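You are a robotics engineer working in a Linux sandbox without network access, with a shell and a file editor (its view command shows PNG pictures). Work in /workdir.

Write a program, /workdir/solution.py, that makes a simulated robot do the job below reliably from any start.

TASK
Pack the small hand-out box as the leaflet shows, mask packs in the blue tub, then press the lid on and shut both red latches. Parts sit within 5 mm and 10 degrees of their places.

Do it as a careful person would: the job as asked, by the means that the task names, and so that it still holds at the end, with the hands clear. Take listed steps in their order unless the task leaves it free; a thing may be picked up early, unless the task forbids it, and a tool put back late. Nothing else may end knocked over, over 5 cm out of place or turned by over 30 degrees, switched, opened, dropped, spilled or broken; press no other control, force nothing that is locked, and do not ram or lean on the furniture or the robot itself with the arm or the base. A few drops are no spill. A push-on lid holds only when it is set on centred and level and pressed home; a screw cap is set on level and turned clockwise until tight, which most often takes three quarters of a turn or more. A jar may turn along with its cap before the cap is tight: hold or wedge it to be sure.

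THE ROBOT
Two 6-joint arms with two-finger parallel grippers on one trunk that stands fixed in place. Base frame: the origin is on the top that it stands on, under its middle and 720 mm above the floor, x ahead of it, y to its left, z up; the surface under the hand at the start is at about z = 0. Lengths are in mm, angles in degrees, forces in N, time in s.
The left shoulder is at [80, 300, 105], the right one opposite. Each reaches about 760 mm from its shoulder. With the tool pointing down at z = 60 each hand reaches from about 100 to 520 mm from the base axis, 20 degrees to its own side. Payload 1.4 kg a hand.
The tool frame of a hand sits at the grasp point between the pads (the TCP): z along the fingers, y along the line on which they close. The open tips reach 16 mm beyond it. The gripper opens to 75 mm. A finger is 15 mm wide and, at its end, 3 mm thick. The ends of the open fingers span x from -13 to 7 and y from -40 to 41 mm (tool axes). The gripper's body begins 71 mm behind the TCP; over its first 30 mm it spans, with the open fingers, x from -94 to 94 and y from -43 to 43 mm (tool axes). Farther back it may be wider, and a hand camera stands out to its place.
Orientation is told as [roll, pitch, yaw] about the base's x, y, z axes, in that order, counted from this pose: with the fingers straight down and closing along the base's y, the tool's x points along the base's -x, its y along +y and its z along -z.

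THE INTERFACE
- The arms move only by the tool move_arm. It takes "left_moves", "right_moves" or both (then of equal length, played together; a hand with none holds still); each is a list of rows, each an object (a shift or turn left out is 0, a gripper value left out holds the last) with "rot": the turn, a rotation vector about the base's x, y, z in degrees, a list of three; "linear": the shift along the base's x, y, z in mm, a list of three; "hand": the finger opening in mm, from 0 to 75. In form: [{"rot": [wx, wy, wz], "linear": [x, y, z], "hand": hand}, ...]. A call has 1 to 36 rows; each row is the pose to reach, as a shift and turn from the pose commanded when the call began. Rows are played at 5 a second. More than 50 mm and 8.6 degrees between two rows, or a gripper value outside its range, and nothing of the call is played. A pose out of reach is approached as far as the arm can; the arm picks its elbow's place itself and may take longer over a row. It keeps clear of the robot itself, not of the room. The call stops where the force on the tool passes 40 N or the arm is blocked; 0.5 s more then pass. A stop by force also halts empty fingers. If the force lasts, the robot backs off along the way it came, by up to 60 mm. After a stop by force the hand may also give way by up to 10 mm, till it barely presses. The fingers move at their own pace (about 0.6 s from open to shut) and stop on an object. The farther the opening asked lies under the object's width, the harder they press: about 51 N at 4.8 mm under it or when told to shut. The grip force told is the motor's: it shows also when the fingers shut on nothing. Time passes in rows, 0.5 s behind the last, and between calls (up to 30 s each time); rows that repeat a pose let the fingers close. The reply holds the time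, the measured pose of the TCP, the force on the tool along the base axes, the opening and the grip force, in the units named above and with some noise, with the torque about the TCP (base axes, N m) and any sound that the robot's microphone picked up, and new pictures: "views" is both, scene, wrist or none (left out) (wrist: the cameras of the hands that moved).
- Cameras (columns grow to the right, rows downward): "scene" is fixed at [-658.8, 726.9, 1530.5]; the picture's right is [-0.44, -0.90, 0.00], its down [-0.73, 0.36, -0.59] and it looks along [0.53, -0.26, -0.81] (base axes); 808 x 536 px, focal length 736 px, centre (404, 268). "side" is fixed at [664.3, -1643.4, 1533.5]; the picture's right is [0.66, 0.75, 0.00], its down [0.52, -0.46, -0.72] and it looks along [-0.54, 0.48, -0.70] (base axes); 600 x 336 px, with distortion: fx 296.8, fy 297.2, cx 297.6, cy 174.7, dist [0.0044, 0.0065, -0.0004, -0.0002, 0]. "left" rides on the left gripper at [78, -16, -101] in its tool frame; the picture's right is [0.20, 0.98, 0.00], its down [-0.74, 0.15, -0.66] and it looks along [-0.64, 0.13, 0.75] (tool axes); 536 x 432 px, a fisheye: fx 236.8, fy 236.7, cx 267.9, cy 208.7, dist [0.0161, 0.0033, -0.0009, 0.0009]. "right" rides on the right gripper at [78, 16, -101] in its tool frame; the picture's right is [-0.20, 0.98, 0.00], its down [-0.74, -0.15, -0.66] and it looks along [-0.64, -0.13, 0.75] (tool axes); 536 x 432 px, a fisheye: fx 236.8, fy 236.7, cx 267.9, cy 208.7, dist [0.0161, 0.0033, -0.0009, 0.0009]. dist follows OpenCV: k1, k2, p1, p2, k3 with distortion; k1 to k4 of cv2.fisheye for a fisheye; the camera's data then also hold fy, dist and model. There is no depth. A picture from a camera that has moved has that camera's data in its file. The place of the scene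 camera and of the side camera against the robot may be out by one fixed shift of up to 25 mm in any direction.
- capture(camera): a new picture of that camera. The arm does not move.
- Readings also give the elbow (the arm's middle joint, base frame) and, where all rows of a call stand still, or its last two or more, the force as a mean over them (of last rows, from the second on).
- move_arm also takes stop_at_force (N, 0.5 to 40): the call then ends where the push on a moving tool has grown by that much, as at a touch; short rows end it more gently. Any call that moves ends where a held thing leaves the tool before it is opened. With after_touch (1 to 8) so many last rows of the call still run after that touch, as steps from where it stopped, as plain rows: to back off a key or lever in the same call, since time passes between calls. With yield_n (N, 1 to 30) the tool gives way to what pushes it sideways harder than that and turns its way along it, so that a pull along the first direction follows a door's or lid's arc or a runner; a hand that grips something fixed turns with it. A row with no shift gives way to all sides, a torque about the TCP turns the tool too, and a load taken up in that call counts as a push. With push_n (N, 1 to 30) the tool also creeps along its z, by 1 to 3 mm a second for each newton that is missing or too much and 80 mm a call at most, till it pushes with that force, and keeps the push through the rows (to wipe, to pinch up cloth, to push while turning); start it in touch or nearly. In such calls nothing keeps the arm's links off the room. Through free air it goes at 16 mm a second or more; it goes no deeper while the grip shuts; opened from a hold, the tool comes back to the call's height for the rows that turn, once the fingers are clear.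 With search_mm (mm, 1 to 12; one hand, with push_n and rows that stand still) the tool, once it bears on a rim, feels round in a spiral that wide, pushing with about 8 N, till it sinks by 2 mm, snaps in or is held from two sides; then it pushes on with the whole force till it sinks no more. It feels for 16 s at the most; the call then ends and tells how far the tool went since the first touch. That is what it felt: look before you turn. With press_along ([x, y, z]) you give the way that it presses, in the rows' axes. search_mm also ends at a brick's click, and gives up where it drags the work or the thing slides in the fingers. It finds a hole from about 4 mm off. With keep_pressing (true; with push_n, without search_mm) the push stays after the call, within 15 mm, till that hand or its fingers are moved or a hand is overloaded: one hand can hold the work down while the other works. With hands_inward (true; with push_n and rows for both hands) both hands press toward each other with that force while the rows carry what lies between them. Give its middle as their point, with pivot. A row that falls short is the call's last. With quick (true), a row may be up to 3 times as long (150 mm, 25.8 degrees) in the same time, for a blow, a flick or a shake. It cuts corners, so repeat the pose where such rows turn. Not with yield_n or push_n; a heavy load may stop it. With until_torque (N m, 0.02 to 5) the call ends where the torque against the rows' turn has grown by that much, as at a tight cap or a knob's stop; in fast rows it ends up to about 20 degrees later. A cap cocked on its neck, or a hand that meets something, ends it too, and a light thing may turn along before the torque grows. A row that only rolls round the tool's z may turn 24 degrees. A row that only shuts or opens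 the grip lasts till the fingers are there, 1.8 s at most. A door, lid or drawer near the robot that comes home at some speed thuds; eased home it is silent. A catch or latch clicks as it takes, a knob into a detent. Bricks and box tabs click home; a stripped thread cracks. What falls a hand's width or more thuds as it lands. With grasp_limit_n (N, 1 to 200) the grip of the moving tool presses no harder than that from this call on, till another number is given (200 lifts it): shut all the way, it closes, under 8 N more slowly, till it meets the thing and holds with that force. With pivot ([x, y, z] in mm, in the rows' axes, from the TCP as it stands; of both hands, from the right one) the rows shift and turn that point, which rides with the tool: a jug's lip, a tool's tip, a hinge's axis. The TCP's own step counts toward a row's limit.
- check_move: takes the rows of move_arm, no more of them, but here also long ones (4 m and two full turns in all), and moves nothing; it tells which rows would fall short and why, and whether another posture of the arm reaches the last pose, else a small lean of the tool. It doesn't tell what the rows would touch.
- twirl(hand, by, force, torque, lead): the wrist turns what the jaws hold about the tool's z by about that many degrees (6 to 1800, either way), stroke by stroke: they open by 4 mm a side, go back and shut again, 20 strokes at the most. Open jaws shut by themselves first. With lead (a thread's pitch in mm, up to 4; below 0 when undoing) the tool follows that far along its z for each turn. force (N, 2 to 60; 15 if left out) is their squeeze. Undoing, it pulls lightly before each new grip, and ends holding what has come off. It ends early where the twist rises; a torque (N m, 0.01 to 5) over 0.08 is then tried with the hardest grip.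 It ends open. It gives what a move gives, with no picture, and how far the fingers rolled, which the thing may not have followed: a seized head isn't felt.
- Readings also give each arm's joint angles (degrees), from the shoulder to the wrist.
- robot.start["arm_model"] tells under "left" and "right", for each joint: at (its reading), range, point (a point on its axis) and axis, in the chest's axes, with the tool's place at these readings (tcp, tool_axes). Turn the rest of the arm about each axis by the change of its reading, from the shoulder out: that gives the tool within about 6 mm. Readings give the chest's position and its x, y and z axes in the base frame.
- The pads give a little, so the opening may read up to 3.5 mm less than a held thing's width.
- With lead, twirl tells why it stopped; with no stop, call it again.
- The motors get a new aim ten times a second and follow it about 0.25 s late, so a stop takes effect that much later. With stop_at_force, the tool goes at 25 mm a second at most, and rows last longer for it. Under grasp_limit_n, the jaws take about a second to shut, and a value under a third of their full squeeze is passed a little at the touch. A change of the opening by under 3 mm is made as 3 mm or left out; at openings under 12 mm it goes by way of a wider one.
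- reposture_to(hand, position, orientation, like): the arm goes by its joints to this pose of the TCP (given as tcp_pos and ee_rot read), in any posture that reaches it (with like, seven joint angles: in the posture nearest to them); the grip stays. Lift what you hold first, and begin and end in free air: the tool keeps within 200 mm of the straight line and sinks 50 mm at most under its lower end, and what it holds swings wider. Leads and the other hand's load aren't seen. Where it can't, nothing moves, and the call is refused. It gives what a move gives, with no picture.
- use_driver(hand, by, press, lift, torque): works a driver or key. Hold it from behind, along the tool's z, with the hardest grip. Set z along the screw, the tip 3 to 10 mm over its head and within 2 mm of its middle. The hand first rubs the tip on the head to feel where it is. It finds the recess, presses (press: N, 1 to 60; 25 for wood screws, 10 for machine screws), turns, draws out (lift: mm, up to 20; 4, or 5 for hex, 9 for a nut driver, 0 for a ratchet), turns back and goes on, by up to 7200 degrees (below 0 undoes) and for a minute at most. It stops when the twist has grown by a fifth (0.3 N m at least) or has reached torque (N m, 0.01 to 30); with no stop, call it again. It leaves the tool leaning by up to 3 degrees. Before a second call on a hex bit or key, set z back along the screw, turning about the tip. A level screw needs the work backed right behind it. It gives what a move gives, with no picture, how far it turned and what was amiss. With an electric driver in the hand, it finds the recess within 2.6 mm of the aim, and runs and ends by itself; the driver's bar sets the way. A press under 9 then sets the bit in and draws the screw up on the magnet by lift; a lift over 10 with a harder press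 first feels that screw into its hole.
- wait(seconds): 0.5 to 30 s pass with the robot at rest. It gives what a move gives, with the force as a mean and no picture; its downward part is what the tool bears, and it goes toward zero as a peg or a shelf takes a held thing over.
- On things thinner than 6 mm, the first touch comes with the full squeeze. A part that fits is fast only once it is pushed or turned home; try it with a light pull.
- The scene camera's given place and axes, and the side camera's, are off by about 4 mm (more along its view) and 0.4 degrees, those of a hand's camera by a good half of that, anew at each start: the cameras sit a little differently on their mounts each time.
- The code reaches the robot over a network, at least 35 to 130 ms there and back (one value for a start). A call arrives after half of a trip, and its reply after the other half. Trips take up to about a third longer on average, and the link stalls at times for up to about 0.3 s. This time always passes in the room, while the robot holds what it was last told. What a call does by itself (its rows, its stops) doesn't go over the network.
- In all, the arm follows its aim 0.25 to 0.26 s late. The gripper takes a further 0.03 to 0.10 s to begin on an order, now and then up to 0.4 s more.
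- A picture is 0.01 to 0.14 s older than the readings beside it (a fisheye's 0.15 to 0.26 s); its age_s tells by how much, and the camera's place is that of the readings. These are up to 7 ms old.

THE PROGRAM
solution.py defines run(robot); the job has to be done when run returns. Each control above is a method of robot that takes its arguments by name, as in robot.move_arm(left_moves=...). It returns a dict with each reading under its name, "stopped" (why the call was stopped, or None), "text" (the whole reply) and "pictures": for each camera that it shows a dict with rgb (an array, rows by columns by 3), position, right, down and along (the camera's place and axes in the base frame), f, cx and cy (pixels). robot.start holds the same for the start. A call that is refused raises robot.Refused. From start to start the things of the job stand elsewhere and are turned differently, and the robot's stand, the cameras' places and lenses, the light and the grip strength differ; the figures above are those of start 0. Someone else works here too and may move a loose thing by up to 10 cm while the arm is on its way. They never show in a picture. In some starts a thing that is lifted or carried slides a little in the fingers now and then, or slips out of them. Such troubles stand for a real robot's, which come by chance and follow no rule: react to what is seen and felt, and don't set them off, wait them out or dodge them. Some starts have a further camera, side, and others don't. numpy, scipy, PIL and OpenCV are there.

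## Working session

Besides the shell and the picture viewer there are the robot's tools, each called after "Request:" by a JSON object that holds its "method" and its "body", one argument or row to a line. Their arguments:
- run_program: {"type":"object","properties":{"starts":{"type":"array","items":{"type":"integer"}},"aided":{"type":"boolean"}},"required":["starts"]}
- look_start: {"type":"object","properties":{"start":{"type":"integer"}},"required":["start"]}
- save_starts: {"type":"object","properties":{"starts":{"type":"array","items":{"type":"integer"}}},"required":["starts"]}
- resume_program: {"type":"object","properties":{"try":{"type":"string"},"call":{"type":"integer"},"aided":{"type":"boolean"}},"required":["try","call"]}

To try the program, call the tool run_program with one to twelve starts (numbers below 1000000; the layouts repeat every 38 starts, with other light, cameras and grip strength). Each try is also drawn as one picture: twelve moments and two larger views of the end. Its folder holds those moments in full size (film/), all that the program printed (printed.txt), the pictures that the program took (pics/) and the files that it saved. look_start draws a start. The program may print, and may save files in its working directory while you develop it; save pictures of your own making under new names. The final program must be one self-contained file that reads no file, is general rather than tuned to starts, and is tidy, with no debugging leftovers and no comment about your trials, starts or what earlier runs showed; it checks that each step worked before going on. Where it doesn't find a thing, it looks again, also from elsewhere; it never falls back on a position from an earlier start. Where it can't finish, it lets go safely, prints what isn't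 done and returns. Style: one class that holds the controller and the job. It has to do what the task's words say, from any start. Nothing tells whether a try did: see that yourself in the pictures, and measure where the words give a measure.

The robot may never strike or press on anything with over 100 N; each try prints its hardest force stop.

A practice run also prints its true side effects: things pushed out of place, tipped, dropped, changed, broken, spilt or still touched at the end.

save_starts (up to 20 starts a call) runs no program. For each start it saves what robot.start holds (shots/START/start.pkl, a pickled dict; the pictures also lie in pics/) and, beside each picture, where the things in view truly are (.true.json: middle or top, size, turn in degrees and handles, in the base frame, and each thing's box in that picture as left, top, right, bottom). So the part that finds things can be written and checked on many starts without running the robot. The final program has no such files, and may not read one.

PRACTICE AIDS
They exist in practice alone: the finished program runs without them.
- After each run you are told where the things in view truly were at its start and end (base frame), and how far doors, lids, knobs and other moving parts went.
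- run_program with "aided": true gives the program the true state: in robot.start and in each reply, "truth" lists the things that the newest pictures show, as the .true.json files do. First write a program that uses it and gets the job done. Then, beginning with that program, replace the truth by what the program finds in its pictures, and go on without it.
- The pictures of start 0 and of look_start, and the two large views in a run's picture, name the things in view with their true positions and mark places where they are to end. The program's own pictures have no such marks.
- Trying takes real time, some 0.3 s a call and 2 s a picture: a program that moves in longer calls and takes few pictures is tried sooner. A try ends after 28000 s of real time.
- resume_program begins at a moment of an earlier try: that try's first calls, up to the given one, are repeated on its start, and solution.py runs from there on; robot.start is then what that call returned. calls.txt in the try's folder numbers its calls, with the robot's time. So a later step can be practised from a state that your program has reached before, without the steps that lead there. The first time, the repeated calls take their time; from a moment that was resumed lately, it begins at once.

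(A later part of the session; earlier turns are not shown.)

```bash
cd /workdir/dev; sed -n 290,600p job.py; cat devrun.py
```

```text
        thing.T = thing.T @ carry.turn
        self.park(other(hand))

        def goal(back):
            return pose(thing.T[:3, :3] @ grip.leaning(carry.lean) @ UP * back) @ thing.T @ grip.leaned(carry.lean)

        opening = grip.opening(carry.lean)
        clear = apply(thing.T, thing.bounds[1])[2] - apply(thing.T, grip.at)[2] + grip.depth + 8
        self.travel(hand, scene.aloft(hand, goal(clear), hand_points(opening)), opening, look=True)
        scene.doubt(thing, (4, 4, 0.1, 0.1, 0.1, 3))
        if thing in self.look(hand):
            return False
        self.sink(hand, goal(clear + 6))
        scene.doubt(thing, (1, 1, 0.1, 0.1, 0.1, 0.5))
        if thing in self.look(hand):
            return False
        self.note('   over', gap(self.tool(hand), goal(clear + 6)))  #D
        self.line_up(hand, goal, clear, 2.2)
        for _ in range(3):
            self.glide(hand, goal(0), 5, gently=2)
            off = gap(self.tool(hand), goal(0))
            self.note('   at', off)  #D
            if norm(off[:2]) < 3 and -4.5 < off[2] < 2.5:
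                return True
        self.glide(hand, goal(clear), 10)
        return False

    def take(self, carry):
        """Picks a thing up. Tells whether the hand has it."""
        hand, thing, grip = carry.hand, carry.thing, carry.grip
        if not self.reach(carry):
            return False
        self.fingers(hand, 0, grasp_limit_n=SQUEEZE[thing.kind])
        self.note('grip', self.width(hand), self.reply[hand + '_gripper_force'])  #D
        if abs(self.width(hand) - grip.thickness + 1) > 5:
            self.fingers(hand, grip.opening(carry.lean))
            self.lift(hand, 35)
            self.scene.doubt(thing, STANDING / 2)
            return False
        self.scene.grasp(thing, hand, self.tool(hand), grip)
        return True

    def check_load(self, hand, thing):
        """Looks at a carried thing and what lies below it. Returns the things that are gone from their places."""
        was = thing.T  #D
        slid = self.scene.slid(self.shot(hand), thing)
        if not slid:
            self.scene.loosen([thing], (1, 0.2, 1, 0.3, 1.5, 0.3), apply(thing.T, thing.grip.at))
        self.shaken()
        lost = self.look(hand)
        self.note('   in hand', gap(thing.T, was), self.width(hand), 'SLID' * slid)  #D
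        return lost

    def put(self, hand, thing, frame, place, entry):
        """Sets a carried thing down at a place on the frame, or on the table if there is none."""
        scene, dodge, seat = self.scene, np.zeros(3), thing.kind == 'lid' and frame

        def goal(rise):
            return raised(frame.T @ pose(dodge) @ place if frame else place, rise) @ inv(thing.T)

        def off():
            return gap(self.tool(hand) @ thing.T, goal(0) @ thing.T)

        self.travel(hand, scene.aloft(hand, goal(entry), self.bulk(hand)), look=True)
        self.check_load(hand, thing)
        self.heard.clear()
        for shift in DODGES:
            dodge = np.r_[shift, 0]
            self.sink(hand, goal(entry + 9))
            self.check_load(hand, thing)
            self.note('   over', off())  #D
            self.line_up(hand, goal, entry + 3, 1.2)
            rest = self.force(hand)
            if entry <= 20 or self.glide(hand, goal(entry - 18), 4, gently=0) or off()[2] < entry - 12:
                self.note('   in', off())  #D
                self.glide(hand, goal(-4), 4, gently=0)
            if off()[2] > 2:
                self.note('   short', off())  #D
                self.glide(hand, goal(-4), 3, gently=1)
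            self.note('   down', off())  #D
            if seat and off()[2] < 5.5:
                self.press(hand, np.zeros(3), rest, 'snap')
            if 'snap' in self.heard or off()[2] < (1.5 if seat else 3.5):
                break
            self.play(hand, [self.read(hand)], look=True)  #D
        self.let_go(hand, thing)

    def shaken(self):
        """Allows that the box has been nudged, with all that is in it."""
        box = self.all('box')[0]
        self.scene.loosen([box] + [t for t in self.scene.things if t.packed], (1, 1, 0, 0, 0, 0.3), box.T[:3, 3])

    def let_go(self, hand, thing):
        """Opens the hand a little, lifts it off and looks where the thing has come to rest."""
        self.scene.release(thing, self.tool(hand), (2, 2, 1.5, 2, 1.5, 2))
        self.fingers(hand, thing.grip.thickness + 2 * (10 if thing.kind == 'lid' else RELEASE))
        self.lift(hand, 35, look=True)
        self.shaken()
        if thing not in self.look(hand):
            shift, turn = self.misfit(thing)
            thing.packed = 'snap' in self.heard if thing.kind == 'lid' else np.abs(shift).max() < 5 and turn < 8
            self.note('rests', shift, turn, thing.packed)  #D

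    def drag(self, carry, squeeze):
        """Slides a thing over the table."""
        hand, thing = carry.hand, carry.thing
        if not self.reach(carry):
            return
        self.fingers(hand, 0, grasp_limit_n=squeeze)
        hold = inv(thing.T) @ self.tool(hand)
        d = gap(carry.place @ carry.turn, thing.T)
        self.go(hand, [raised(nudge(thing.T, d * f), 1) @ hold for f in np.linspace(0.1, 1, 10)], 0.35)
        self.glide(hand, carry.place @ carry.turn @ hold)
        T = self.tool(hand) @ inv(hold)
        self.note('dragged', gap(T, carry.place @ carry.turn))  #D
        self.fingers(hand, carry.grip.opening(carry.lean) + 4)
        thing.T = flat(*T[:2, 3], heading(T), thing.T[2, 3])
        self.scene.doubt(thing, STANDING / 2, anew=True)
        self.glide(hand, self.tool(hand) @ pose((0, 0, -30)), 10, look=True)
        self.look(hand)

    def advance(self, kind):
        """Makes one trip toward packing the things of a kind."""
        if not self.loose(kind) or self.last_seen:
            wanted = next(iter(self.last_seen), kind)
            self.search(wanted)
            self.last_seen.pop(wanted, None)
            return
        places = self.vacant(kind)
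        carry = self.scene.choose(self.loose(kind), places)
        if carry.cost == np.inf:
            raise Stuck(f'a {kind} is out of reach')
        final = any(carry.place is place for place in places)
        frame = self.container(kind) if final else self.all('box')[0] if carry.place[2, 3] > 9 else None
        place = (inv(frame.T) if frame else np.eye(4)) @ carry.place @ carry.end_turn
        self.note('====', kind, carry.hand, carry.cost, 'lean', carry.lean, 'at', carry.grip.at, carry.thing.T[:2, 3], '->', place[:3, 3], 'drag' * carry.drag)  #D
        if carry.drag:
            self.drag(carry, 10)
        elif self.take(carry):
            self.put(carry.hand, carry.thing, frame, place, ENTRY[kind] if final else 10)

    # ------------------------------------------------------------ the latches

    def sight(self, hand, lid, turn):
        """Looks at a latch. Returns its hinge and its angle; the angle is None if the latch doesn't show."""
        shot = self.shot(hand)
        self.scene.doubt(lid, (3, 3, 0.3, 0.1, 0.1, 0.8))
        self.look(hand)
        expected = lid.T @ turn @ HINGE
        hinge, angle, share = self.scene.sight_latch(shot, expected)
        self.note('latch', angle, (inv(expected) @ hinge)[:3, 3], share)  #D
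        if share < 0.6:
            return expected, None
        if norm(gap(hinge, expected)) > 8:
            lid.T = hinge @ inv(turn @ HINGE)
        return hinge, angle

    def swing(self, hand, hinge, R):
        """Lifts a latch up to its catch with the side of the closed fingers."""
        self.go(hand, [hinge @ before_latch(R, 45)], 0.4)
        self.glide(hand, hinge @ before_latch(R, 30))
        if not self.glide(hand, hinge @ before_latch(R, 0), 5, gently=3) and gap(self.tool(hand), hinge @ before_latch(R, 0))[2] > 4:
            return
        self.glide(hand, hinge @ pose((2, 0, 0)) @ behind_latch(R, -12))
        end = hinge @ pose((-3, 0, 0)) @ behind_latch(R, 88)
        arc = [self.reading(hand, hinge @ behind_latch(R, angle)) for angle in range(-10, 89, 7)]
        if self.play(hand, [self.read(hand)] + arc):
            self.glide(hand, end)
        self.note('   swung', hinge[:3, :3].T @ gap(self.tool(hand), end)[:3], self.force(hand))  #D
        self.glide(hand, pose(14 * hinge[:3, 0]) @ self.tool(hand))

    def fasten(self, lid, turn):
        """Shuts one latch: swings it up, then presses on its lip. Tells whether it is home."""
        hinge = lid.T @ turn @ HINGE
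        _, hand, swinging, pressing = self.scene.latching(hinge)
        self.note('==== latch', hand, hinge[:2, 3])  #D
        self.park(other(hand))
        self.heard.clear()
        self.travel(hand, hinge @ before_latch(swinging, 70), 0, look=True)
        hinge, angle = self.sight(hand, lid, turn)
        if angle is None:
            return False
        if angle < 70:
            self.swing(hand, hinge, swinging)
        self.travel(hand, raised(hinge @ on_latch(pressing, 82), 20), look=True)
        hinge, angle = self.sight(hand, lid, turn)
        if 'click' not in self.heard and (angle or 0) > 62:
            def goal(rise):
                return raised(hinge @ on_latch(pressing, min(angle, 86)), rise)

            self.line_up(hand, goal, 12, 1.5)
            rest = self.force(hand)
            self.glide(hand, goal(-5), 3, gently=0)
            self.note('   touch', hinge[:3, :3].T @ gap(self.tool(hand), goal(0))[:3])  #D
            self.press(hand, -0.42 * hinge[:3, 0], rest, 'click')
            self.lift(hand, 20, look=True)
            angle = self.sight(hand, lid, turn)[1]
        return 'click' in self.heard and (angle or 0) > 62

    def close(self):
        """Makes one move toward shutting the latches. From now on the lid stands for the whole box."""
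        lid = self.all('lid')[0]
        for thing in [thing for thing in self.scene.things if thing is not lid]:
            self.scene.remove(thing)
        carry = self.scene.make_room(lid, self.home) if len(self.unlatched) == 2 else None
        if carry:
            self.note('==== room', carry.hand, gap(carry.place, lid.T))  #D
            self.drag(carry, SQUEEZE['lid'])
            lid.T = lid.T @ inv(carry.turn)
        elif self.fasten(lid, self.unlatched[0]):
            self.unlatched.pop(0)
        else:
            self.unlatched.reverse()

    # ------------------------------------------------------------ the whole job

    def step(self):
        """Does the next thing that the job needs."""
        if not self.scene.things:
            self.survey()
        elif any(lid.packed for lid in self.all('lid')):
            self.close()
        else:
            self.advance(next(kind for kind in ORDER if sum(thing.packed for thing in self.all(kind)) < COUNTS[kind]))

    def run(self):
        try:
            for _ in range(self.robot.steps):
                self.robot.checkpoint(self)  #D
                if not self.unlatched:
                    break
                try:
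                    self.step()
                except Slipped:
                    pass
        except Stuck as why:
            print('Not done:', why)
        self.robot.checkpoint(self)  #D
        for hand in SIDE:
            self.park(hand)
from job import *
import pickle, json, os, traceback, time
np.set_printoptions(precision=1, suppress=True, linewidth=200)


def overlay(sc, shot, k=1.5):
    im = cv2.resize(shot.rgb, None, fx=k, fy=k, interpolation=cv2.INTER_CUBIC)
    e = sc.measure(shot, sc.things, 3)
    for z, c in zip(e['uv'], e['good']):
        cv2.circle(im, tuple(np.round(((z + .5) * k - .5) * 16).astype(int)), 11, (255, 0, 255) if c > 0.3 else (255, 255, 0), -1, cv2.LINE_AA, 4)
    return im


class Logged:
    def __init__(self, robot, steps):
        self.robot, self.start, self.Refused, self.calls, self.steps = robot, robot.start, robot.Refused, 0, steps
        self.job, self.began, self.minutes = None, time.time(), json.load(open('/workdir/dev/conf.json')).get('minutes', 26)
        os.makedirs('ck', exist_ok=True)
        os.makedirs('snap', exist_ok=True)
        os.makedirs('look', exist_ok=True)

    def __getattr__(self, name):
        def call(**kw):
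            if time.time() - self.began > 60 * self.minutes:
                raise RuntimeError('out of time')
            r = getattr(self.robot, name)(**kw)
            self.calls += 1
            slim = dict(r, pictures={c: {k: v for k, v in p.items() if k != 'rgb'} for c, p in r['pictures'].items()})
            with open('log.pkl', 'ab') as f:
                pickle.dump((self.calls, name, kw, slim), f)
            if r['pictures'] and self.job:
                pickle.dump(dump(dict(self.job.__dict__, robot=None, reply=None)), open('snap/%03d.pkl' % self.calls, 'wb'))
            sound = [l for l in r['text'].split('\n') if not l.startswith(('left', 'right', 'chest', 'head', 't:', 'stopped'))]
            if sound:
                self.write(self.calls, 'TEXT', sound)
            return r
        return call

    def write(self, *what):
        with open('notes.txt', 'a') as f:
            print(*what, file=f)

    def checkpoint(self, job):
        pickle.dump(dump(dict(job.__dict__, robot=None)), open('ck/%03d.pkl' % self.calls, 'wb'))

    def looked(self, job, shot):
        truth, sc = job.reply.get('truth') or [], job.scene
        box = [t for t in truth if 'box' in t['name']]
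        held = job.held(shot.hand)
        if box and held and held.kind != 'lid' and job.all('box'):
            B = job.all('box')[0].T
            Bt = flat(*box[0]['centre'][:2], heading(B) + wrap(box[0]['yaw'] - heading(B), 180))
            T = inv(B) @ sc.place(held, shot)
            mid = apply(T, (0, 0, {'tub': 22, 'bottle': 33}.get(held.kind, 28)))
            t = min(truth, key=lambda t: norm(apply(inv(Bt), t['centre']) - mid))
            self.write('      ERR', held.kind, (mid - apply(inv(Bt), t['centre'])).round(1), round(wrap(heading(B @ T) - t['yaw'], 180), 1), 'tilt', round(np.degrees(np.arccos(min(1, T[2, 2])))), t['tilt'], 'box', gap(B, Bt)[[0, 1, 5]].round(1), 'eye', unit(apply(inv(B), shot.T[:3, 3]) - mid).round(1))
        cv2.imwrite('look/%03d.jpg' % self.calls, overlay(job.scene, shot)[:, :, ::-1])


def dump(state):
    import io
    f = io.BytesIO()
    p = pickle.Pickler(f)
    p.persistent_id = lambda o: o.__name__ if isinstance(o, type) and globals().get(o.__name__) is o and o.__module__ == Packer.__module__ or isinstance(o, type) and o in (Thing, Planner, Grip, Carry, Shot) else None
    p.dump(state)
    return f.getvalue()


def load(path):
    import io
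    u = pickle.Unpickler(io.BytesIO(pickle.load(open(path, 'rb'))))
    u.persistent_load = lambda name: globals()[name]
    state = u.load()
    for t in state['scene'].things:
        t.marks, t.solids, t.clear_solids, t.bounds = MARKS[t.kind], SOLIDS[t.kind], CLEAR_SOLIDS.get(t.kind, []), BOUNDS[t.kind]
    return state


def begin(robot, cls=None):
    conf = json.load(open('/workdir/dev/conf.json'))
    robot = Logged(robot, conf.get('steps', 60))
    global ORDER
    ORDER = conf.get('order', ORDER)
    SQUEEZE.update(conf.get('squeeze', {}))
    job = (cls or Packer).__new__(cls or Packer)
    if robot.start['t'] > 0.5:
        path = '/workdir/runs/%s/ck/%03d.pkl' % tuple(conf['resume'])
        job.__dict__.update(load(path if os.path.exists(path) else path.replace('/ck/', '/snap/')), robot=robot, reply=robot.start)
        robot.calls = conf['resume'][1]
    else:
        job.__init__(robot)
    robot.job = job
    return job


def run(robot):
    try:
        begin(robot).run()
    except Exception:
        print(traceback.format_exc())
```

```bash
cd /workdir/dev; cat replay.py lk.py pk.py ed.py ex8.py; ls /workdir/runs; grep -v TEXT /workdir/runs/021_start0/notes.txt | tail -20
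```

```text
from devrun import *
import glob, sys
def sheet(ims, name='a', cols=2, labels=None):
    ims=[np.ascontiguousarray(i) for i in ims]
    if labels is not None:
        for i,l in zip(ims,labels): cv2.putText(i,str(l),(4,18),0,0.55,(255,255,0),2)
    while len(ims)%cols: ims.append(np.zeros_like(ims[0]))
    cv2.imwrite('/workdir/v/'+name+'.png',np.vstack([np.hstack(ims[i:i+cols]) for i in range(0,len(ims),cols)])[:,:,::-1])
def folder(run): return glob.glob(f'/workdir/runs/{run}')[0]
def log(run):
    out={}; files=sorted(f for f in glob.glob(folder(run)+'/pics/*.png') if os.path.basename(f)[:3]!='000' and ('left' in f or 'right' in f))
    files.sort(key=lambda f:int(os.path.basename(f).split('_')[0]))
    with open(folder(run)+'/log.pkl','rb') as f:
        while True:
            try: n,name,kw,r=pickle.load(f)
            except EOFError: break
            out[n]=(name,kw,r)
    need=[p for n in out for c,p in sorted(out[n][2]['pictures'].items()) if c in SIDE]
    for p,f in zip(need[::-1],files[::-1]): p['file']=f
    return out
def filled(r):
    return dict(r,pictures={c:dict(p,rgb=cv2.imread(p['file'])[:,:,::-1]) for c,p in r['pictures'].items() if 'file' in p})
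LOUD=[]
class Done(Exception): pass
class Fake:
    Refused=KeyError; steps=99
    def __init__(s,run,at,until,looked=None):
        s.L,s.calls,s.until,s.cb=log(run),at,until,looked
    def __getattr__(s,name):
        def call(**kw):
            s.calls+=1
            if s.calls>s.until or s.calls not in s.L: raise Done
            return filled(s.L[s.calls][2])
        return call
    def checkpoint(s,job): pass
    def write(s,*w):
        if LOUD: print(*w)
    def looked(s,job,shot):
        if s.cb: s.cb(job,shot)
def job_at(run,call,looked=None,until=None):
    at=max(int(os.path.basename(f)[:-4]) for f in glob.glob(folder(run)+'/ck/*.pkl') if int(os.path.basename(f)[:-4])<=call)
    job=Packer.__new__(Packer); job.__dict__.update(load(folder(run)+'/ck/%03d.pkl'%at),robot=Fake(run,at,until or call,looked))
    return job
def rerun(run,call,until,looked=None):
    job=job_at(run,call,looked,until)
    try: job.run()
    except Done: pass
    return job

_L={}
def snap(run,n):
    """scene as it was when picture n came in, and the shots"""
    if run not in _L: _L[run]=log(run)
    st=load(folder(run)+'/snap/%03d.pkl'%n); r=filled(_L[run][n][2])
    return st['scene'],[st['scene'].shot(h,r) for h in r['pictures'] if h in SIDE]
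from replay import *
run=sys.argv[1]; L=log(run); ims=[]; names=sys.argv[2].split(',')
for n in names:
    f=glob.glob(f'{folder(run)}/look/{int(n):03d}.jpg') if n[0]!='+' else []
    if f: im=cv2.imread(f[0])[:,:,::-1]
    else:
        im=cv2.resize(list(filled(L[int(n)][2])['pictures'].values())[0]['rgb'][:304],None,fx=1.5,fy=1.5,interpolation=cv2.INTER_CUBIC); im=(255*(im/255.)**0.7).astype(np.uint8)
    ims.append(im)
sheet(ims,labels=names)
from replay import *
run=sys.argv[1]; L=log(run); ims=[]; names=[]
k=float(sys.argv[3]) if len(sys.argv)>3 else 1
want=sys.argv[2]
for n in L:
    if want=='all' or ('-' in want and int(want.split('-')[0])<=n<=int(want.split('-')[1])) or str(n) in want.split(','):
        for c,p in filled(L[n][2])['pictures'].items():
            im=p['rgb'][20:280,88:448]
            ims.append(cv2.resize((255*(im/255.)**0.7).astype(np.uint8),None,fx=k,fy=k,interpolation=cv2.INTER_CUBIC)); names.append('%d%s'%(n,c[0]))
sheet(ims,cols=int(1500/360/k),labels=names)
def sub(f,a,b,n=1):
    s=open(f).read(); assert s.count(a)>=1,(f,a); assert n!=1 or s.count(a)==1,(f,a,s.count(a)); open(f,'w').write(s.replace(a,b))
def between(f,a,b,new):
    s=open(f).read(); i=s.index(a); j=s.index(b,i) if b else len(s); open(f,'w').write(s[:i]+new+s[j:])
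from devrun import *

class Exp(Packer):
    def run(self):
        self.survey()
        self.robot.checkpoint(self)
        sc=self.scene
        for kind,tilt in (('wipes',0),('wipes',25),('mask',0),('mask',25),('bottle',0),('bottle',25)):
            def room(t): return min(norm(t.T[:2,3]-o.T[:2,3])-(90 if o.kind in('box','lid','tub') else 0) for o in sc.things if o is not t)-max(0,norm(t.T[:2,3]-shoulder('left' if t.T[1,3]>0 else 'right')[:2])-400)
            t=max(self.loose(kind),key=room)
            carry=sc.direct([t],[t.T])
            self.note('====',kind,carry.hand,t.T[:2,3],room(t))
            if not self.take(carry): continue
            h=carry.hand
            T=self.tool(h)
            self.go(h,[nudge(raised(T,45),np.r_[0,0,0,T[:3,0]*tilt])],0.5)
            at=(self.tool(h)@t.T)[:3,3]
            sc.remove(t)
            self.fingers(h,40)
            self.lift(h,60,look=True)
            v=at-shoulder(h); out=SIDE[h]*np.degrees(np.arctan2(v[1],v[0]))
            for r,z,pitch,turn in ((np.hypot(*v[:2])+20,170,-20,0),(np.hypot(*v[:2])+25,95,-20,0)):
                self.travel(h,polar(h,out,r,z,pitch,turn),0,look=True)
            self.robot.checkpoint(self)
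        for h in SIDE: self.park(h)
        self.robot.checkpoint(self)

def run(robot):
    try:
        begin(robot,Exp).run()
    except Exception:
        print(traceback.format_exc())
003_start3
004_start3
005_start3
006_start0
006_start14
006_start5
006_start9
007_start3
008_start2
008_start3
009_start11
009_start6
010_start0
010_start6
011_start0
012_start0
013_start0
014_start0
015_start0
016_start0
017_start0
018_start0
019_start11
019_start3
020_start3
020_start9
021_start0
021_start6
33 112    at [ 0.8  0.2  0.2 -0.3 -0.  -0.2]
34 113 grip 20.1 51.0
35 115 stop ['row 9 (row 9: joint 4 at its end (1 is at the shoulder); short by 4.0 mm and 2.0 de [ 3.6  1.2 -5.4  1.  -2.6  0.1] [-4.3, -0.2, -2.1]
39 125 ==== mask left [187.5 654.5] 201.5
41 131 look [ 0. -0. -0. -0.  0.  0.]  
42 134 look [-0. -0. -0.  0.  0.  0.]  
42 134    over [-0.1  1.4 -1.   0.1  0.5  0.3]
43 136    line [-0.9  0.3 -1.4 -0.   0.4  0.4]
44 138    at [-0.9  1.   2.3  0.7 -0.1  0.5]
45 139 grip 13.9 50.6
50 150 ==== mask left [119.2 417.2] 127.5
51 154 look [ 0.1 -0.  -0.1  0.  -0.   0. ] bo0.73/216 wi0.52/20 bo0.53/19 
52 157 look [ 0.1 -0.1  0.1 -0.   0.   0. ] bo0.62/187 wi0.39/20 bo0.44/17 
52 157    over [-1.  -2.5  1.  -0.5  0.  -0.8]
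53 159    line [ 0.1  0.1  0.1 -0.3 -0.2 -0.4]
54 162    at [ 0.7 -1.1 -0.5 -0.2  0.   0.1]
55 163 grip 13.6 50.7
60 174 stop ["row 4 (row 4: the arm would meet the robot's body; short by 3.0 mm and 0.0 degrees) [-1.4 -3.6 19.3 -1.   0.4  0.1] [1.0, 0.0, 1.8]
62 177 stop ["row 3 (row 3: the arm would meet the robot's body; short by 5.0 mm and 0.0 degrees) [-1.8 -4.8 19.4 -0.8  0.5 -0.1] [-0.3, 0.8, 2.1]
64 180 stop ["row 3 (row 3: the arm would meet the robot's body; short by 4.0 mm and 0.0 degrees) [-2.4 -3.5 19.1 -1.2  0.8  0.3] [0.2, 0.9, 2.2]
```

```bash
cd /workdir/dev; sed -n 78,118p plan.py; python3 pk.py 021_start6 all 0.8; grep -v TEXT ../runs/021_start6/notes.txt | cut -c1-160 | head -70
```

```text
def carried(Ts, points):
    return np.swapaxes(Ts[:, :3, :3] @ points[:, :3].T, 1, 2) + Ts[:, None, :3, 3]


class Room:
    """Solids on the table as upright prisms. One that is as long as it is wide counts as round."""

    def __init__(self, placed):
        self.prisms = []
        for solids, T in [(FIXTURES, np.eye(4))] + placed:
            axis = T[:3, np.argmin(np.abs(T[2, :2]) + (0, 0.2))]
            R = rz(np.degrees(np.arctan2(axis[1], axis[0])))
            for solid in solids:
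                P = apply(T, corners(solid)) @ R
                half = np.ptp(P, axis=0)[:2] / 2
                radius = half.min() if np.ptp(half) < 1 else 0
                self.prisms.append((R[:2, :2], (P.max(0) + P.min(0))[:2] / 2, half - radius, radius, P[:, 2].max()))

    def clearance(self, Ts, points, enough=12.0):
        """For each pose, the least room that the points riding on it have."""
        P = carried(Ts, points)
        low = P[..., 2] - points[:, 3]
        lowest, span = low.min(1), (norm(points[:, :3]) + points[:, 3]).max() + enough
        out = np.minimum(lowest + 1, enough)
        for R, middle, half, radius, top in self.prisms:
            near = np.flatnonzero((lowest < top + enough) & (np.max(np.abs(Ts[:, :2, 3] @ R - middle) - half, 1) < span + radius))
            i, j = np.nonzero(low[near] < top + enough)
            if len(i):
                x, y = (np.abs(P[near[i], j, :2] @ R - middle) - half).T
                aside = np.where((x > 0) & (y > 0), np.hypot(x, y), np.maximum(x, y)) - radius - points[j, 3]
                np.minimum.at(out, near[i], np.maximum(aside, low[near[i], j] - top))
        return out


def leaflet_depth(Ts, points):
    """How deep the points come into the region where the leaflet stands."""
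    P = carried(Ts, points)
    return np.max(np.minimum(P[..., 0] + points[:, 3] - 550 - 0.4 * P[..., 2], 200 - P[..., 1]), 1).clip(0)

19 67 survey ('box', [308.0, 114.0], -87) ('tub', [637.0, 115.0], 158) ('lid', [615.0, 470.0], 93) ('mask', [309.0, 335.0], 19) ('mask', [241.0, 588.0], 157) ('
19 67 ==== wipes right [ 301.6 -375.4] 122.1
20 82 look [ 0.1 -0.  -0.2 -0.   0.  -0. ] wi1.00/103 
21 85 look [ 0.   0.  -0.1 -0.  -0.  -0. ] wi1.00/110 
21 85    over [ 1.6 -1.5  0.6 -0.3 -0.1 -0.6]
22 87    line [ 0.3 -0.9  0.9 -0.1  0.1 -0.5]
23 90    at [-0.3 -0.1 -0.2 -0.2 -0.2 -0.2]
24 91 grip 20.5 45.7
29 103 ==== wipes right [ 253.3 -113.7] 114.8
30 106 look [ 0.  -0.   0.2  0.   0.  -0. ] bo0.84/222 wi0.31/21 
31 108 look [-0.1  0.   0.1 -0.  -0.  -0. ] bo0.84/215 bo0.49/36 LOST
31 108    over [-1.6 -1.2  2.  -0.1  0.5  0.1]
32 111    line [ 0.6  1.4 -1.1  0.2  0.1  0. ]
33 114    at [-0.2  0.2  1.  -0.   0.   0. ]
34 115 grip 20.5 45.4
35 117 stop ['row 8 (row 8: joint 4 at its end (1 is at the shoulder); short by 6.0 mm and 3.0 de [ 2.6  1.  -9.6  3.7 -3.  -0.2] [-1.9, -2.6, -1.8]
39 127 ==== mask left [241.  588.3] 114.8
41 135 look [ 0.  -0.1 -0.2  0.  -0.1 -0. ] bo0.88/115 
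42 137 look [-0.   0.1 -0.  -0.  -0.   0. ]  
42 137    over [ 0.4  0.8  0.1 -0.5 -0.   0. ]
43 139    line [-0.7 -0.2 -2.6 -0.4  0.1 -0.1]
44 142    at [ 1.   1.9  2.9  0.5 -0.  -0.3]
45 144    at [-0.9 -0.5 -1.6  0.3  0.2 -0.3]
46 145 grip 13.5 41.3
51 156 ==== mask left [336.1 524. ] 87.2
52 160 look [-0.   0.   0.1  0.   0.   0. ] ma0.89/112 
53 162 look [-0.   0.  -0.1 -0.   0.   0. ] ma0.91/122 
53 162    over [-1.4 -2.3  0.3 -0.4  0.6  0.2]
54 165    line [-0.7 -0.4 -0.8 -0.2  0.1 -0. ]
55 167    at [ 0.6 -0.4  0.7  0.3 -0.4 -0.3]
56 169 grip 14.0 44.0
57 172 stop ['row 9 (row 9: joint 4 at its end (1 is at the shoulder); short by 4.0 mm and 1.0 de [ 2.   2.6 -3.2  2.2 -0.6  0.3] [-3.1, -4.4, -1.5]
61 181 ==== bottle right [ 422.8 -367.2] 80.5
63 187 look [-0. -0. -0.  0. -0. -0.] wi0.99/113 
64 189 look [-0.1 -0.   0.  -0.  -0.   0. ] wi0.99/115 
64 189    over [-0.  -0.5  2.2  0.1  0.1 -0. ]
65 191    line [-0.1  0.1 -0.9  0.1  0.2  0.1]
66 194    at [ 0.8 -0.1  0.5  0.  -0.2  0.1]
67 195 grip 18.2 46.7
72 204 ==== bottle right [ 411.8 -178.6] 60.0
73 207 look [ 0.   0.   0.1  0.   0.  -0. ] bo0.77/104 
74 210 look [ 0.1 -0.   0.   0.   0.   0. ] bo0.70/100 
74 210    over [-3.2  0.3 -1.1  0.1  0.6  0.2]
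75 212    line [-0.1  1.3  1.3 -0.2  0.2  0.3]
76 214    at [ 0.3 -0.4  1.1 -0.  -0.1 -0. ]
77 216 grip 18.2 46.1
```

View /workdir/v/a.png

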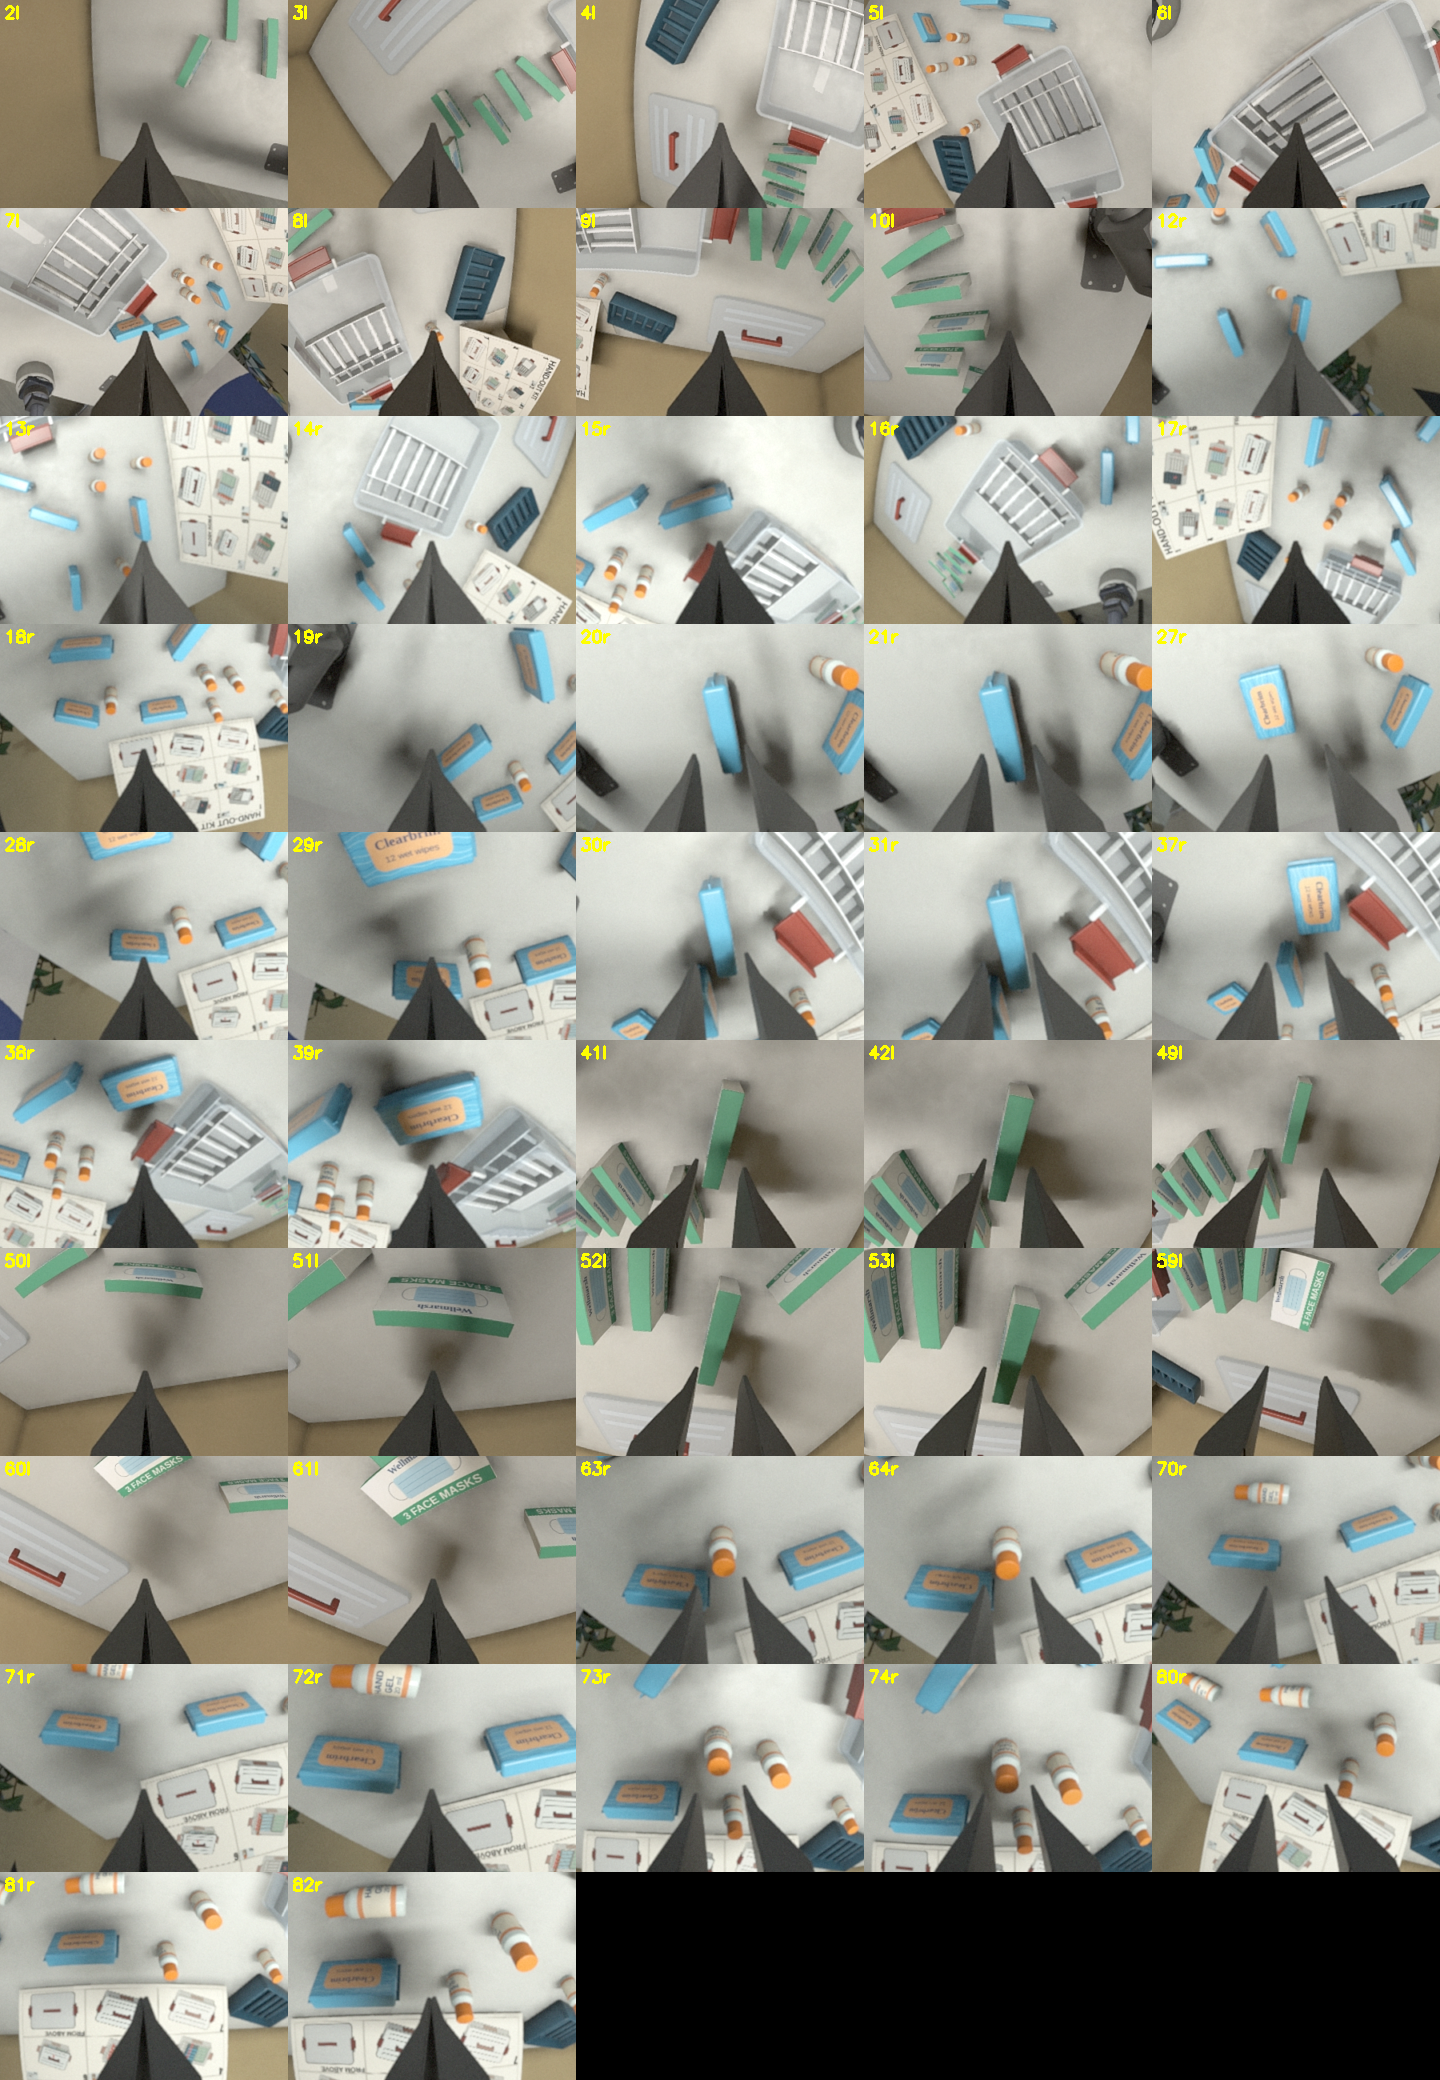

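```bash
cd /workdir/dev; for r in 020_start3 020_start9 019_start3 019_start11; do echo $r; grep -E "rests|====|SLID|SLIP" ../runs/$r/notes.txt | cut -c1-130 | head -60; done; ls ../runs/020_start3
```

```text
020_start3
19 68 ==== tub left 4.5 lean 0 at [54.  0. 37.] [530.6  49. ] -> [-79.   0.   4.] 
28 104 ==== tub left 4.4 lean 0 at [54.  0. 37.] [527.6  47.4] -> [-79.   0.   4.] 
44 146 rests [ 1.3 -1.2  2.5] 1.4 True
44 146 ==== mask left 1.3 lean 0 at [ 0.  0. 47.] [302.6 345.5] -> [  0. -34.   3.] 
56 179 rests [-0.3 -0.5  0.3] 1.1 True
56 179 ==== mask left 1.8 lean 0 at [ 0.  0. 47.] [330.8 292. ] -> [-0.  0.  3.] 
68 213 rests [ 0.9 -0.4 -0.3] 0.8 True
68 213 ==== mask left 1.9 lean 0 at [ 0.  0. 47.] [351.1 546.8] -> [ 0. 34.  3.] 
82 252 rests [ 1.5 -0.9  0.2] 0.9 True
82 252 ==== mask left 2.7 lean 12 at [ 0.  0. 47.] [172.4 369.9] -> [-0. 68.  3.] 
94 286 rests [ 0.7 -0.3  0.2] 1.2 True
94 286 ==== mask left 4.1 lean 0 at [-17.   0.  47.] [197.5 202. ] -> [  0. -68.   3.] 
106 320 rests [-0.6 -0.2  0.2] 0.4 True
106 320 ==== wipes right 1.4 lean 0 at [ 0.  0. 47.] [ 208.8 -515.8] -> [ 33.3 -34.    4. ] 
125 369 rests [-1.6 -0.6  0.4] 1.1 True
125 369 ==== wipes right 2.6 lean 0 at [ 0.  0. 47.] [ 289.  -305.6] -> [33.3  0.   4. ] 
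137 404 rests [-2.8  0.2 -0.8] 1.6 True
137 404 ==== wipes right 2.9 lean 0 at [ 0.  0. 47.] [ 473.2 -215.5] -> [33.3 34.   4. ] 
149 437 rests [ 0.6  0.2 -1.8] 0.8 True
149 437 ==== wipes right 2.7 lean 0 at [ 0.  0. 47.] [ 410.7 -567.7] -> [33.3 68.   4. ] 
155 457    in hand [ 0.   0.6  6.6 -0.2 -2.1  0.3] 20.4 SLID
161 471    in hand [-6.4  0.2  2.5 -0.1 -6.5  0.1] 20.4 SLID
168 484    in hand [-32.6  -0.6  -7.    0.5 -38.3  -0.5] 20.6 SLID
189 520 rests [-1.2 -1.5 26.9] 21.3 False
189 520 ==== wipes left 8.1 lean 22 at [17.  0. 47.] [ 173.  -251.2] -> [ 33.3 -68.    4. ] 
206 568 rests [3.1 2.9 3.3] 2.0 True
020_start9
19 67 ==== tub left 6.1 lean 0 at [54.  0. 37.] [546.5  96.6] -> [130. 560.   0.] 
27 104    in hand [ 1.9  0.6  7.4 -0.9 -0.3  0.6] 2.6 SLID
32 115 rests [ 209.1 -556.1   -2.4] 18.4 False
32 115 ==== tub left 4.0 lean 0 at [54.  0. 37.] [130.9 561.9] -> [-79.   0.   4.] 
39 132 SLIPPED tub [186.3 547.1 128.8] set()
41 139 ==== tub left 3.9 lean 0 at [54.  0. 37.] [127.6 571.9] -> [-79.   0.   4.] 
53 176 rests [ 0.5 -0.5  2.3] 0.7 True
53 176 ==== mask left 1.6 lean 0 at [ 0.  0. 47.] [325.3 429. ] -> [ -0. -34.   3.] 
65 210 rests [ 0.  -0.3 -0. ] 0.4 True
65 210 ==== mask left 2.0 lean 0 at [ 0.  0. 47.] [309.5 373. ] -> [  0. -68.   3.] 
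77 244 rests [-0.8  0.5 -0.2] 0.5 True
77 244 ==== mask left 2.3 lean 0 at [ 0.  0. 47.] [354.6 247.2] -> [0. 0. 3.] 
89 275 rests [ 1.9 -1.4  0.6] 1.0 True
89 275 ==== mask left 2.0 lean 0 at [ 0.  0. 47.] [241.8 510.7] -> [ 0. 34.  3.] 
101 311 rests [ 0.4  0.1 -0.9] 0.5 True
101 311 ==== mask right 2.7 lean 0 at [ 0.  0. 47.] [197.5 188.9] -> [ 0. 68.  3.] 
116 356 rests [-0.3  1.4 -2. ] 0.9 True
116 356 ==== wipes right 1.4 lean 0 at [ 0.  0. 47.] [ 266.8 -446.8] -> [33.3 34.   4. ] 
128 390 rests [0.3 0.3 0.2] 0.4 True
128 390 ==== wipes right 2.4 lean 0 at [ 0.  0. 47.] [ 385.2 -340.8] -> [33.3  0.   4. ] 
141 424 rests [2.3 0.9 1.1] 0.5 True
141 424 ==== wipes right 2.6 lean 0 at [ 0.  0. 47.] [ 440.9 -235.6] -> [ 33.3 -34.    4. ] 
154 459 rests [-0.8  1.   0. ] 0.3 True
154 459 ==== wipes right 2.7 lean 0 at [ 0.  0. 47.] [ 444.9 -432.3] -> [ 33.3 -68.    4. ] 
167 494 rests [0.6 1.3 1.5] 0.5 True
167 494 ==== wipes right 4.0 lean 0 at [ 0.  0. 47.] [ 519.6 -315. ] -> [33.3 68.   4. ] 
180 530 rests [1.1 0.4 0.5] 1.4 True
180 530 ==== bottle right 2.0 lean 0 at [ 0.  0. 58.] [ 330.1 -234.4] -> [103.2 -34.    4. ] 
193 564 rests [-1.2  0.6  0.1] 0.9 True
193 564 ==== bottle right 2.2 lean 0 at [ 0.  0. 58.] [ 421.2 -147.9] -> [103.2  -0.    4. ] 
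205 599 rests [ 0.2  0.6 -0. ] 0.5 True
205 599 ==== bottle right 2.3 lean 0 at [ 0.  0. 58.] [ 502.  -167.7] -> [103.2 -68.    4. ] 
218 635 rests [0.5 0.7 1.1] 0.5 True
218 635 ==== bottle right 2.7 lean 0 at [ 0.  0. 58.] [ 528.7 -399.7] -> [103.2  34.    4. ] 
230 669 rests [-0.6  1.8  2.6] 0.6 True
230 669 ==== bottle right 3.0 lean 0 at [ 0.  0. 58.] [512.7 -17.7] -> [103.2  68.    4. ] 
242 702 rests [-0.3  3.1  1.5] 1.1 True
242 702 ==== lid left 2.6 lean 0 at [ 0.  0. 31.] [588.9 353.2] -> [-0.  -0.  70.2] 
290 802 rests [ 4.4 -4.8  0.7] 1.0 False
290 802 ==== lid left 2.2 lean 0 at [ 0.  0. 31.] [238.7   7.7] -> [ 0.  -0.  70.2] 
343 900 rests [-3.3  1.9  1.4] 1.6 False
343 900 ==== lid left 2.7 lean 0 at [ 0.  0. 31.] [241.3   5. ] -> [ 0.  -0.  70.2] 
364 940 rests [-2.3  0.2  0.2] 1.4 False
364 940 ==== lid left 2.3 lean 0 at [ 0.  0. 31.] [238.9   3.9] -> [-0.  -0.  70.2] 
431 1060    in hand [ 1.   0.   6.7 -0.2 -1.8 -0. ] 17.5 SLID
446 1086 rests [-1.5  1.7 -0.3] 1.4 False
446 1086 ==== lid left 2.3 lean 0 at [ 0.  0. 31.] [237.3   2.6] -> [ 0.  -0.  70.2] 
497 1179 rests [ 2.   0.1 -0.3] 1.4 False
497 1179 ==== lid left 2.2 lean 0 at [ 0.  0. 31.] [233.1   3.5] -> [ 0.  -0.  70.2] 
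519 1221 rests [-1.6  1.   0. ] 1.1 False
519 1221 ==== lid left 2.1 lean 0 at [ 0.  0. 31.] [235.5   1.9] -> [-0.  -0.  70.2] 
541 1262 rests [-0.2  0.5  0.9] 1.1 False
541 1262 ==== lid left 2.2 lean 0 at [ 0.  0. 31.] [234.2   1.9] -> [-0.  -0.  70.2] 
563 1303 rests [-0.3  0.4  0.6] 0.9 False
563 1303 ==== lid left 2.1 lean 0 at [ 0.  0. 31.] [234.7   2.5] -> [ 0.  -0.  70.2] 
584 1343 rests [-0.1  0.1  0.9] 0.9 False
584 1343 ==== lid left 2.1 lean 0 at [ 0.  0. 31.] [234.3   2.1] -> [ 0.   0.  70.2] 
605 1382 rests [0.6 0.8 0.9] 1.0 False
605 1382 ==== lid left 2.1 lean 0 at [ 0.  0. 31.] [234.5   1.6] -> [ 0.  -0.  70.2] 
692 1540 rests [ 5.2 -3.7  5.7] 2.3 False
019_start3
19 68 ==== tub left 4.4 lean 0 at [54.  0. 37.] [528.   48.6] -> [-79.  -0.   4.] 
27 102 ==== tub left 4.5 lean 0 at [54.  0. 37.] [526.8  46.7] -> [-79.  -0.   4.] 
36 120 ==== tub left 4.5 lean 0 at [54.  0. 37.] [524.1  47.9] -> [-79.   0.   4.] 
47 151    in hand [ 24.6   0.2 -10.6  -0.2  43.8   0.1] 16.6 SLID
76 226    in hand [ 10.5  -1.4 -11.    1.1  21.3  -1.9] 2.6 SLID
112 361 ==== tub left 4.4 lean 0 at [ 54. -18.  37.] [445.6 108.5] -> [-79.  -0.   4.] 
019_start11
19 67 ==== tub left 4.3 lean 0 at [54.  0. 37.] [527.8 271.5] -> [-79.  -0.   4.] 
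33 119 rests [-0.4 -1.6  2.4] 0.8 True
33 119 ==== mask left 1.5 lean 0 at [ 0.  0. 47.] [165.3 420.9] -> [  0. -34.   3.] 
39 137    in hand [ 1.3 -0.1  5.4 -0.1 -1.1 -0.3] 17.1 SLID
46 152 rests [ 0.4 -0.2  2. ] 1.4 True
46 152 ==== mask left 2.1 lean 0 at [ 0.  0. 47.] [237.6 552. ] -> [0. 0. 3.] 
58 185 rests [0.  0.2 1.2] 1.0 True
61 199 ==== mask left 2.3 lean 0 at [ 0.  0. 47.] [299.3 601. ] -> [-0. 34.  3.] 
73 232 rests [ 0.7 -0.3  1.2] 1.1 True
73 232 ==== mask left 2.3 lean 0 at [ 0.  0. 47.] [309.6 666.9] -> [-0. 68.  3.] 
85 265 rests [-0.8  0.6  1. ] 0.8 True
85 265 ==== mask left 4.2 lean 0 at [ 0.  0. 47.] [336.7 735.4] -> [  0. -68.   3.] 
98 301 rests [-0.5  1.3  0.9] 0.4 True
98 301 ==== wipes right 1.6 lean 0 at [ 0.  0. 47.] [ 333.2 -209.2] -> [ 33.3 -34.    4. ] 
111 337 rests [-1.  -0.7  1.1] 2.1 True
111 337 ==== wipes left 3.1 lean 0 at [ 0.  0. 47.] [ 148.9 -209.9] -> [33.3 -0.   4. ] 
124 376 rests [ 0.6 -0.1 -0.1] 0.2 True
124 376 ==== wipes right 3.3 lean 0 at [ 0.  0. 47.] [ 395.6 -346.5] -> [33.3 34.   4. ] 
137 413 rests [-1.  -0.3  0.1] 0.6 True
140 427 ==== wipes right 4.0 lean 0 at [-17.   0.  47.] [ 384.6 -107.4] -> [33.3 68.   4. ] 
154 464 rests [ 1.6 -1.3  1.5] 0.8 True
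154 464 ==== wipes right 5.0 lean 0 at [ 0.  0. 47.] [ 505.1 -210.5] -> [ 33.3 -68.    4. ] 
176 513    in hand [ 5.  -0.2 -1.7  0.1  7.3  0.1] 20.5 SLID
189 540 rests [-1.2  1.2  0.9] 3.4 True
189 540 ==== bottle left 1.8 lean 0 at [ 0.  0. 58.] [477.5  95.5] -> [103.2 -34.    4. ] 
203 578 rests [-2.6 -1.6  1.1] 0.5 True
203 578 ==== bottle right 2.1 lean 0 at [ 0.  0. 58.] [ 414.6 -186.3] -> [103.2 -68.    4. ] 
217 616 rests [ 2.1 -0.8  1.2] 1.5 True
217 616 ==== bottle left 2.4 lean 0 at [ 0.  0. 58.] [444.1 -45.5] -> [103.2   0.    4. ] 
231 653 rests [-1.4 -1.1  1.8] 1.7 True
231 653 ==== bottle left 2.4 lean 0 at [ 0.  0. 58.] [532.2  86. ] -> [103.2  34.    4. ] 
243 683 rests [-1.4 -1.3  1.8] 1.7 True
243 683 ==== bottle left 2.8 lean 0 at [ 0.  0. 58.] [530.   27.6] -> [103.2  68.    4. ] 
256 714 rests [-1.7 -1.4  2. ] 1.2 True
256 714 ==== lid left 3.5 lean 0 at [ 0.  0. 31.] [582.7 578.4] -> [ 0.   0.  70.2] 
259 730 ==== lid left 3.5 lean 0 at [ 0.  0. 31.] [584.2 578.2] -> [ 0.  -0.  70.2] 
266 747 ==== lid left 3.5 lean 0 at [ 0.  0. 31.] [579.4 572.3] -> [ 0.  -0.  70.2] 
281 784 rests [ 3.  -0.   0.9] 0.4 True
281 784 ==== latch right [300.9 -19. ]
302 834 ==== latch left [278.5 308.7]
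311 855 ==== latch left [270.4 309. ]
319 877 ==== latch left [269.7 306.1]
calls.txt
ck
film
film.png
log.pkl
look
notes.txt
pics
printed.txt
snap
solution.py
```

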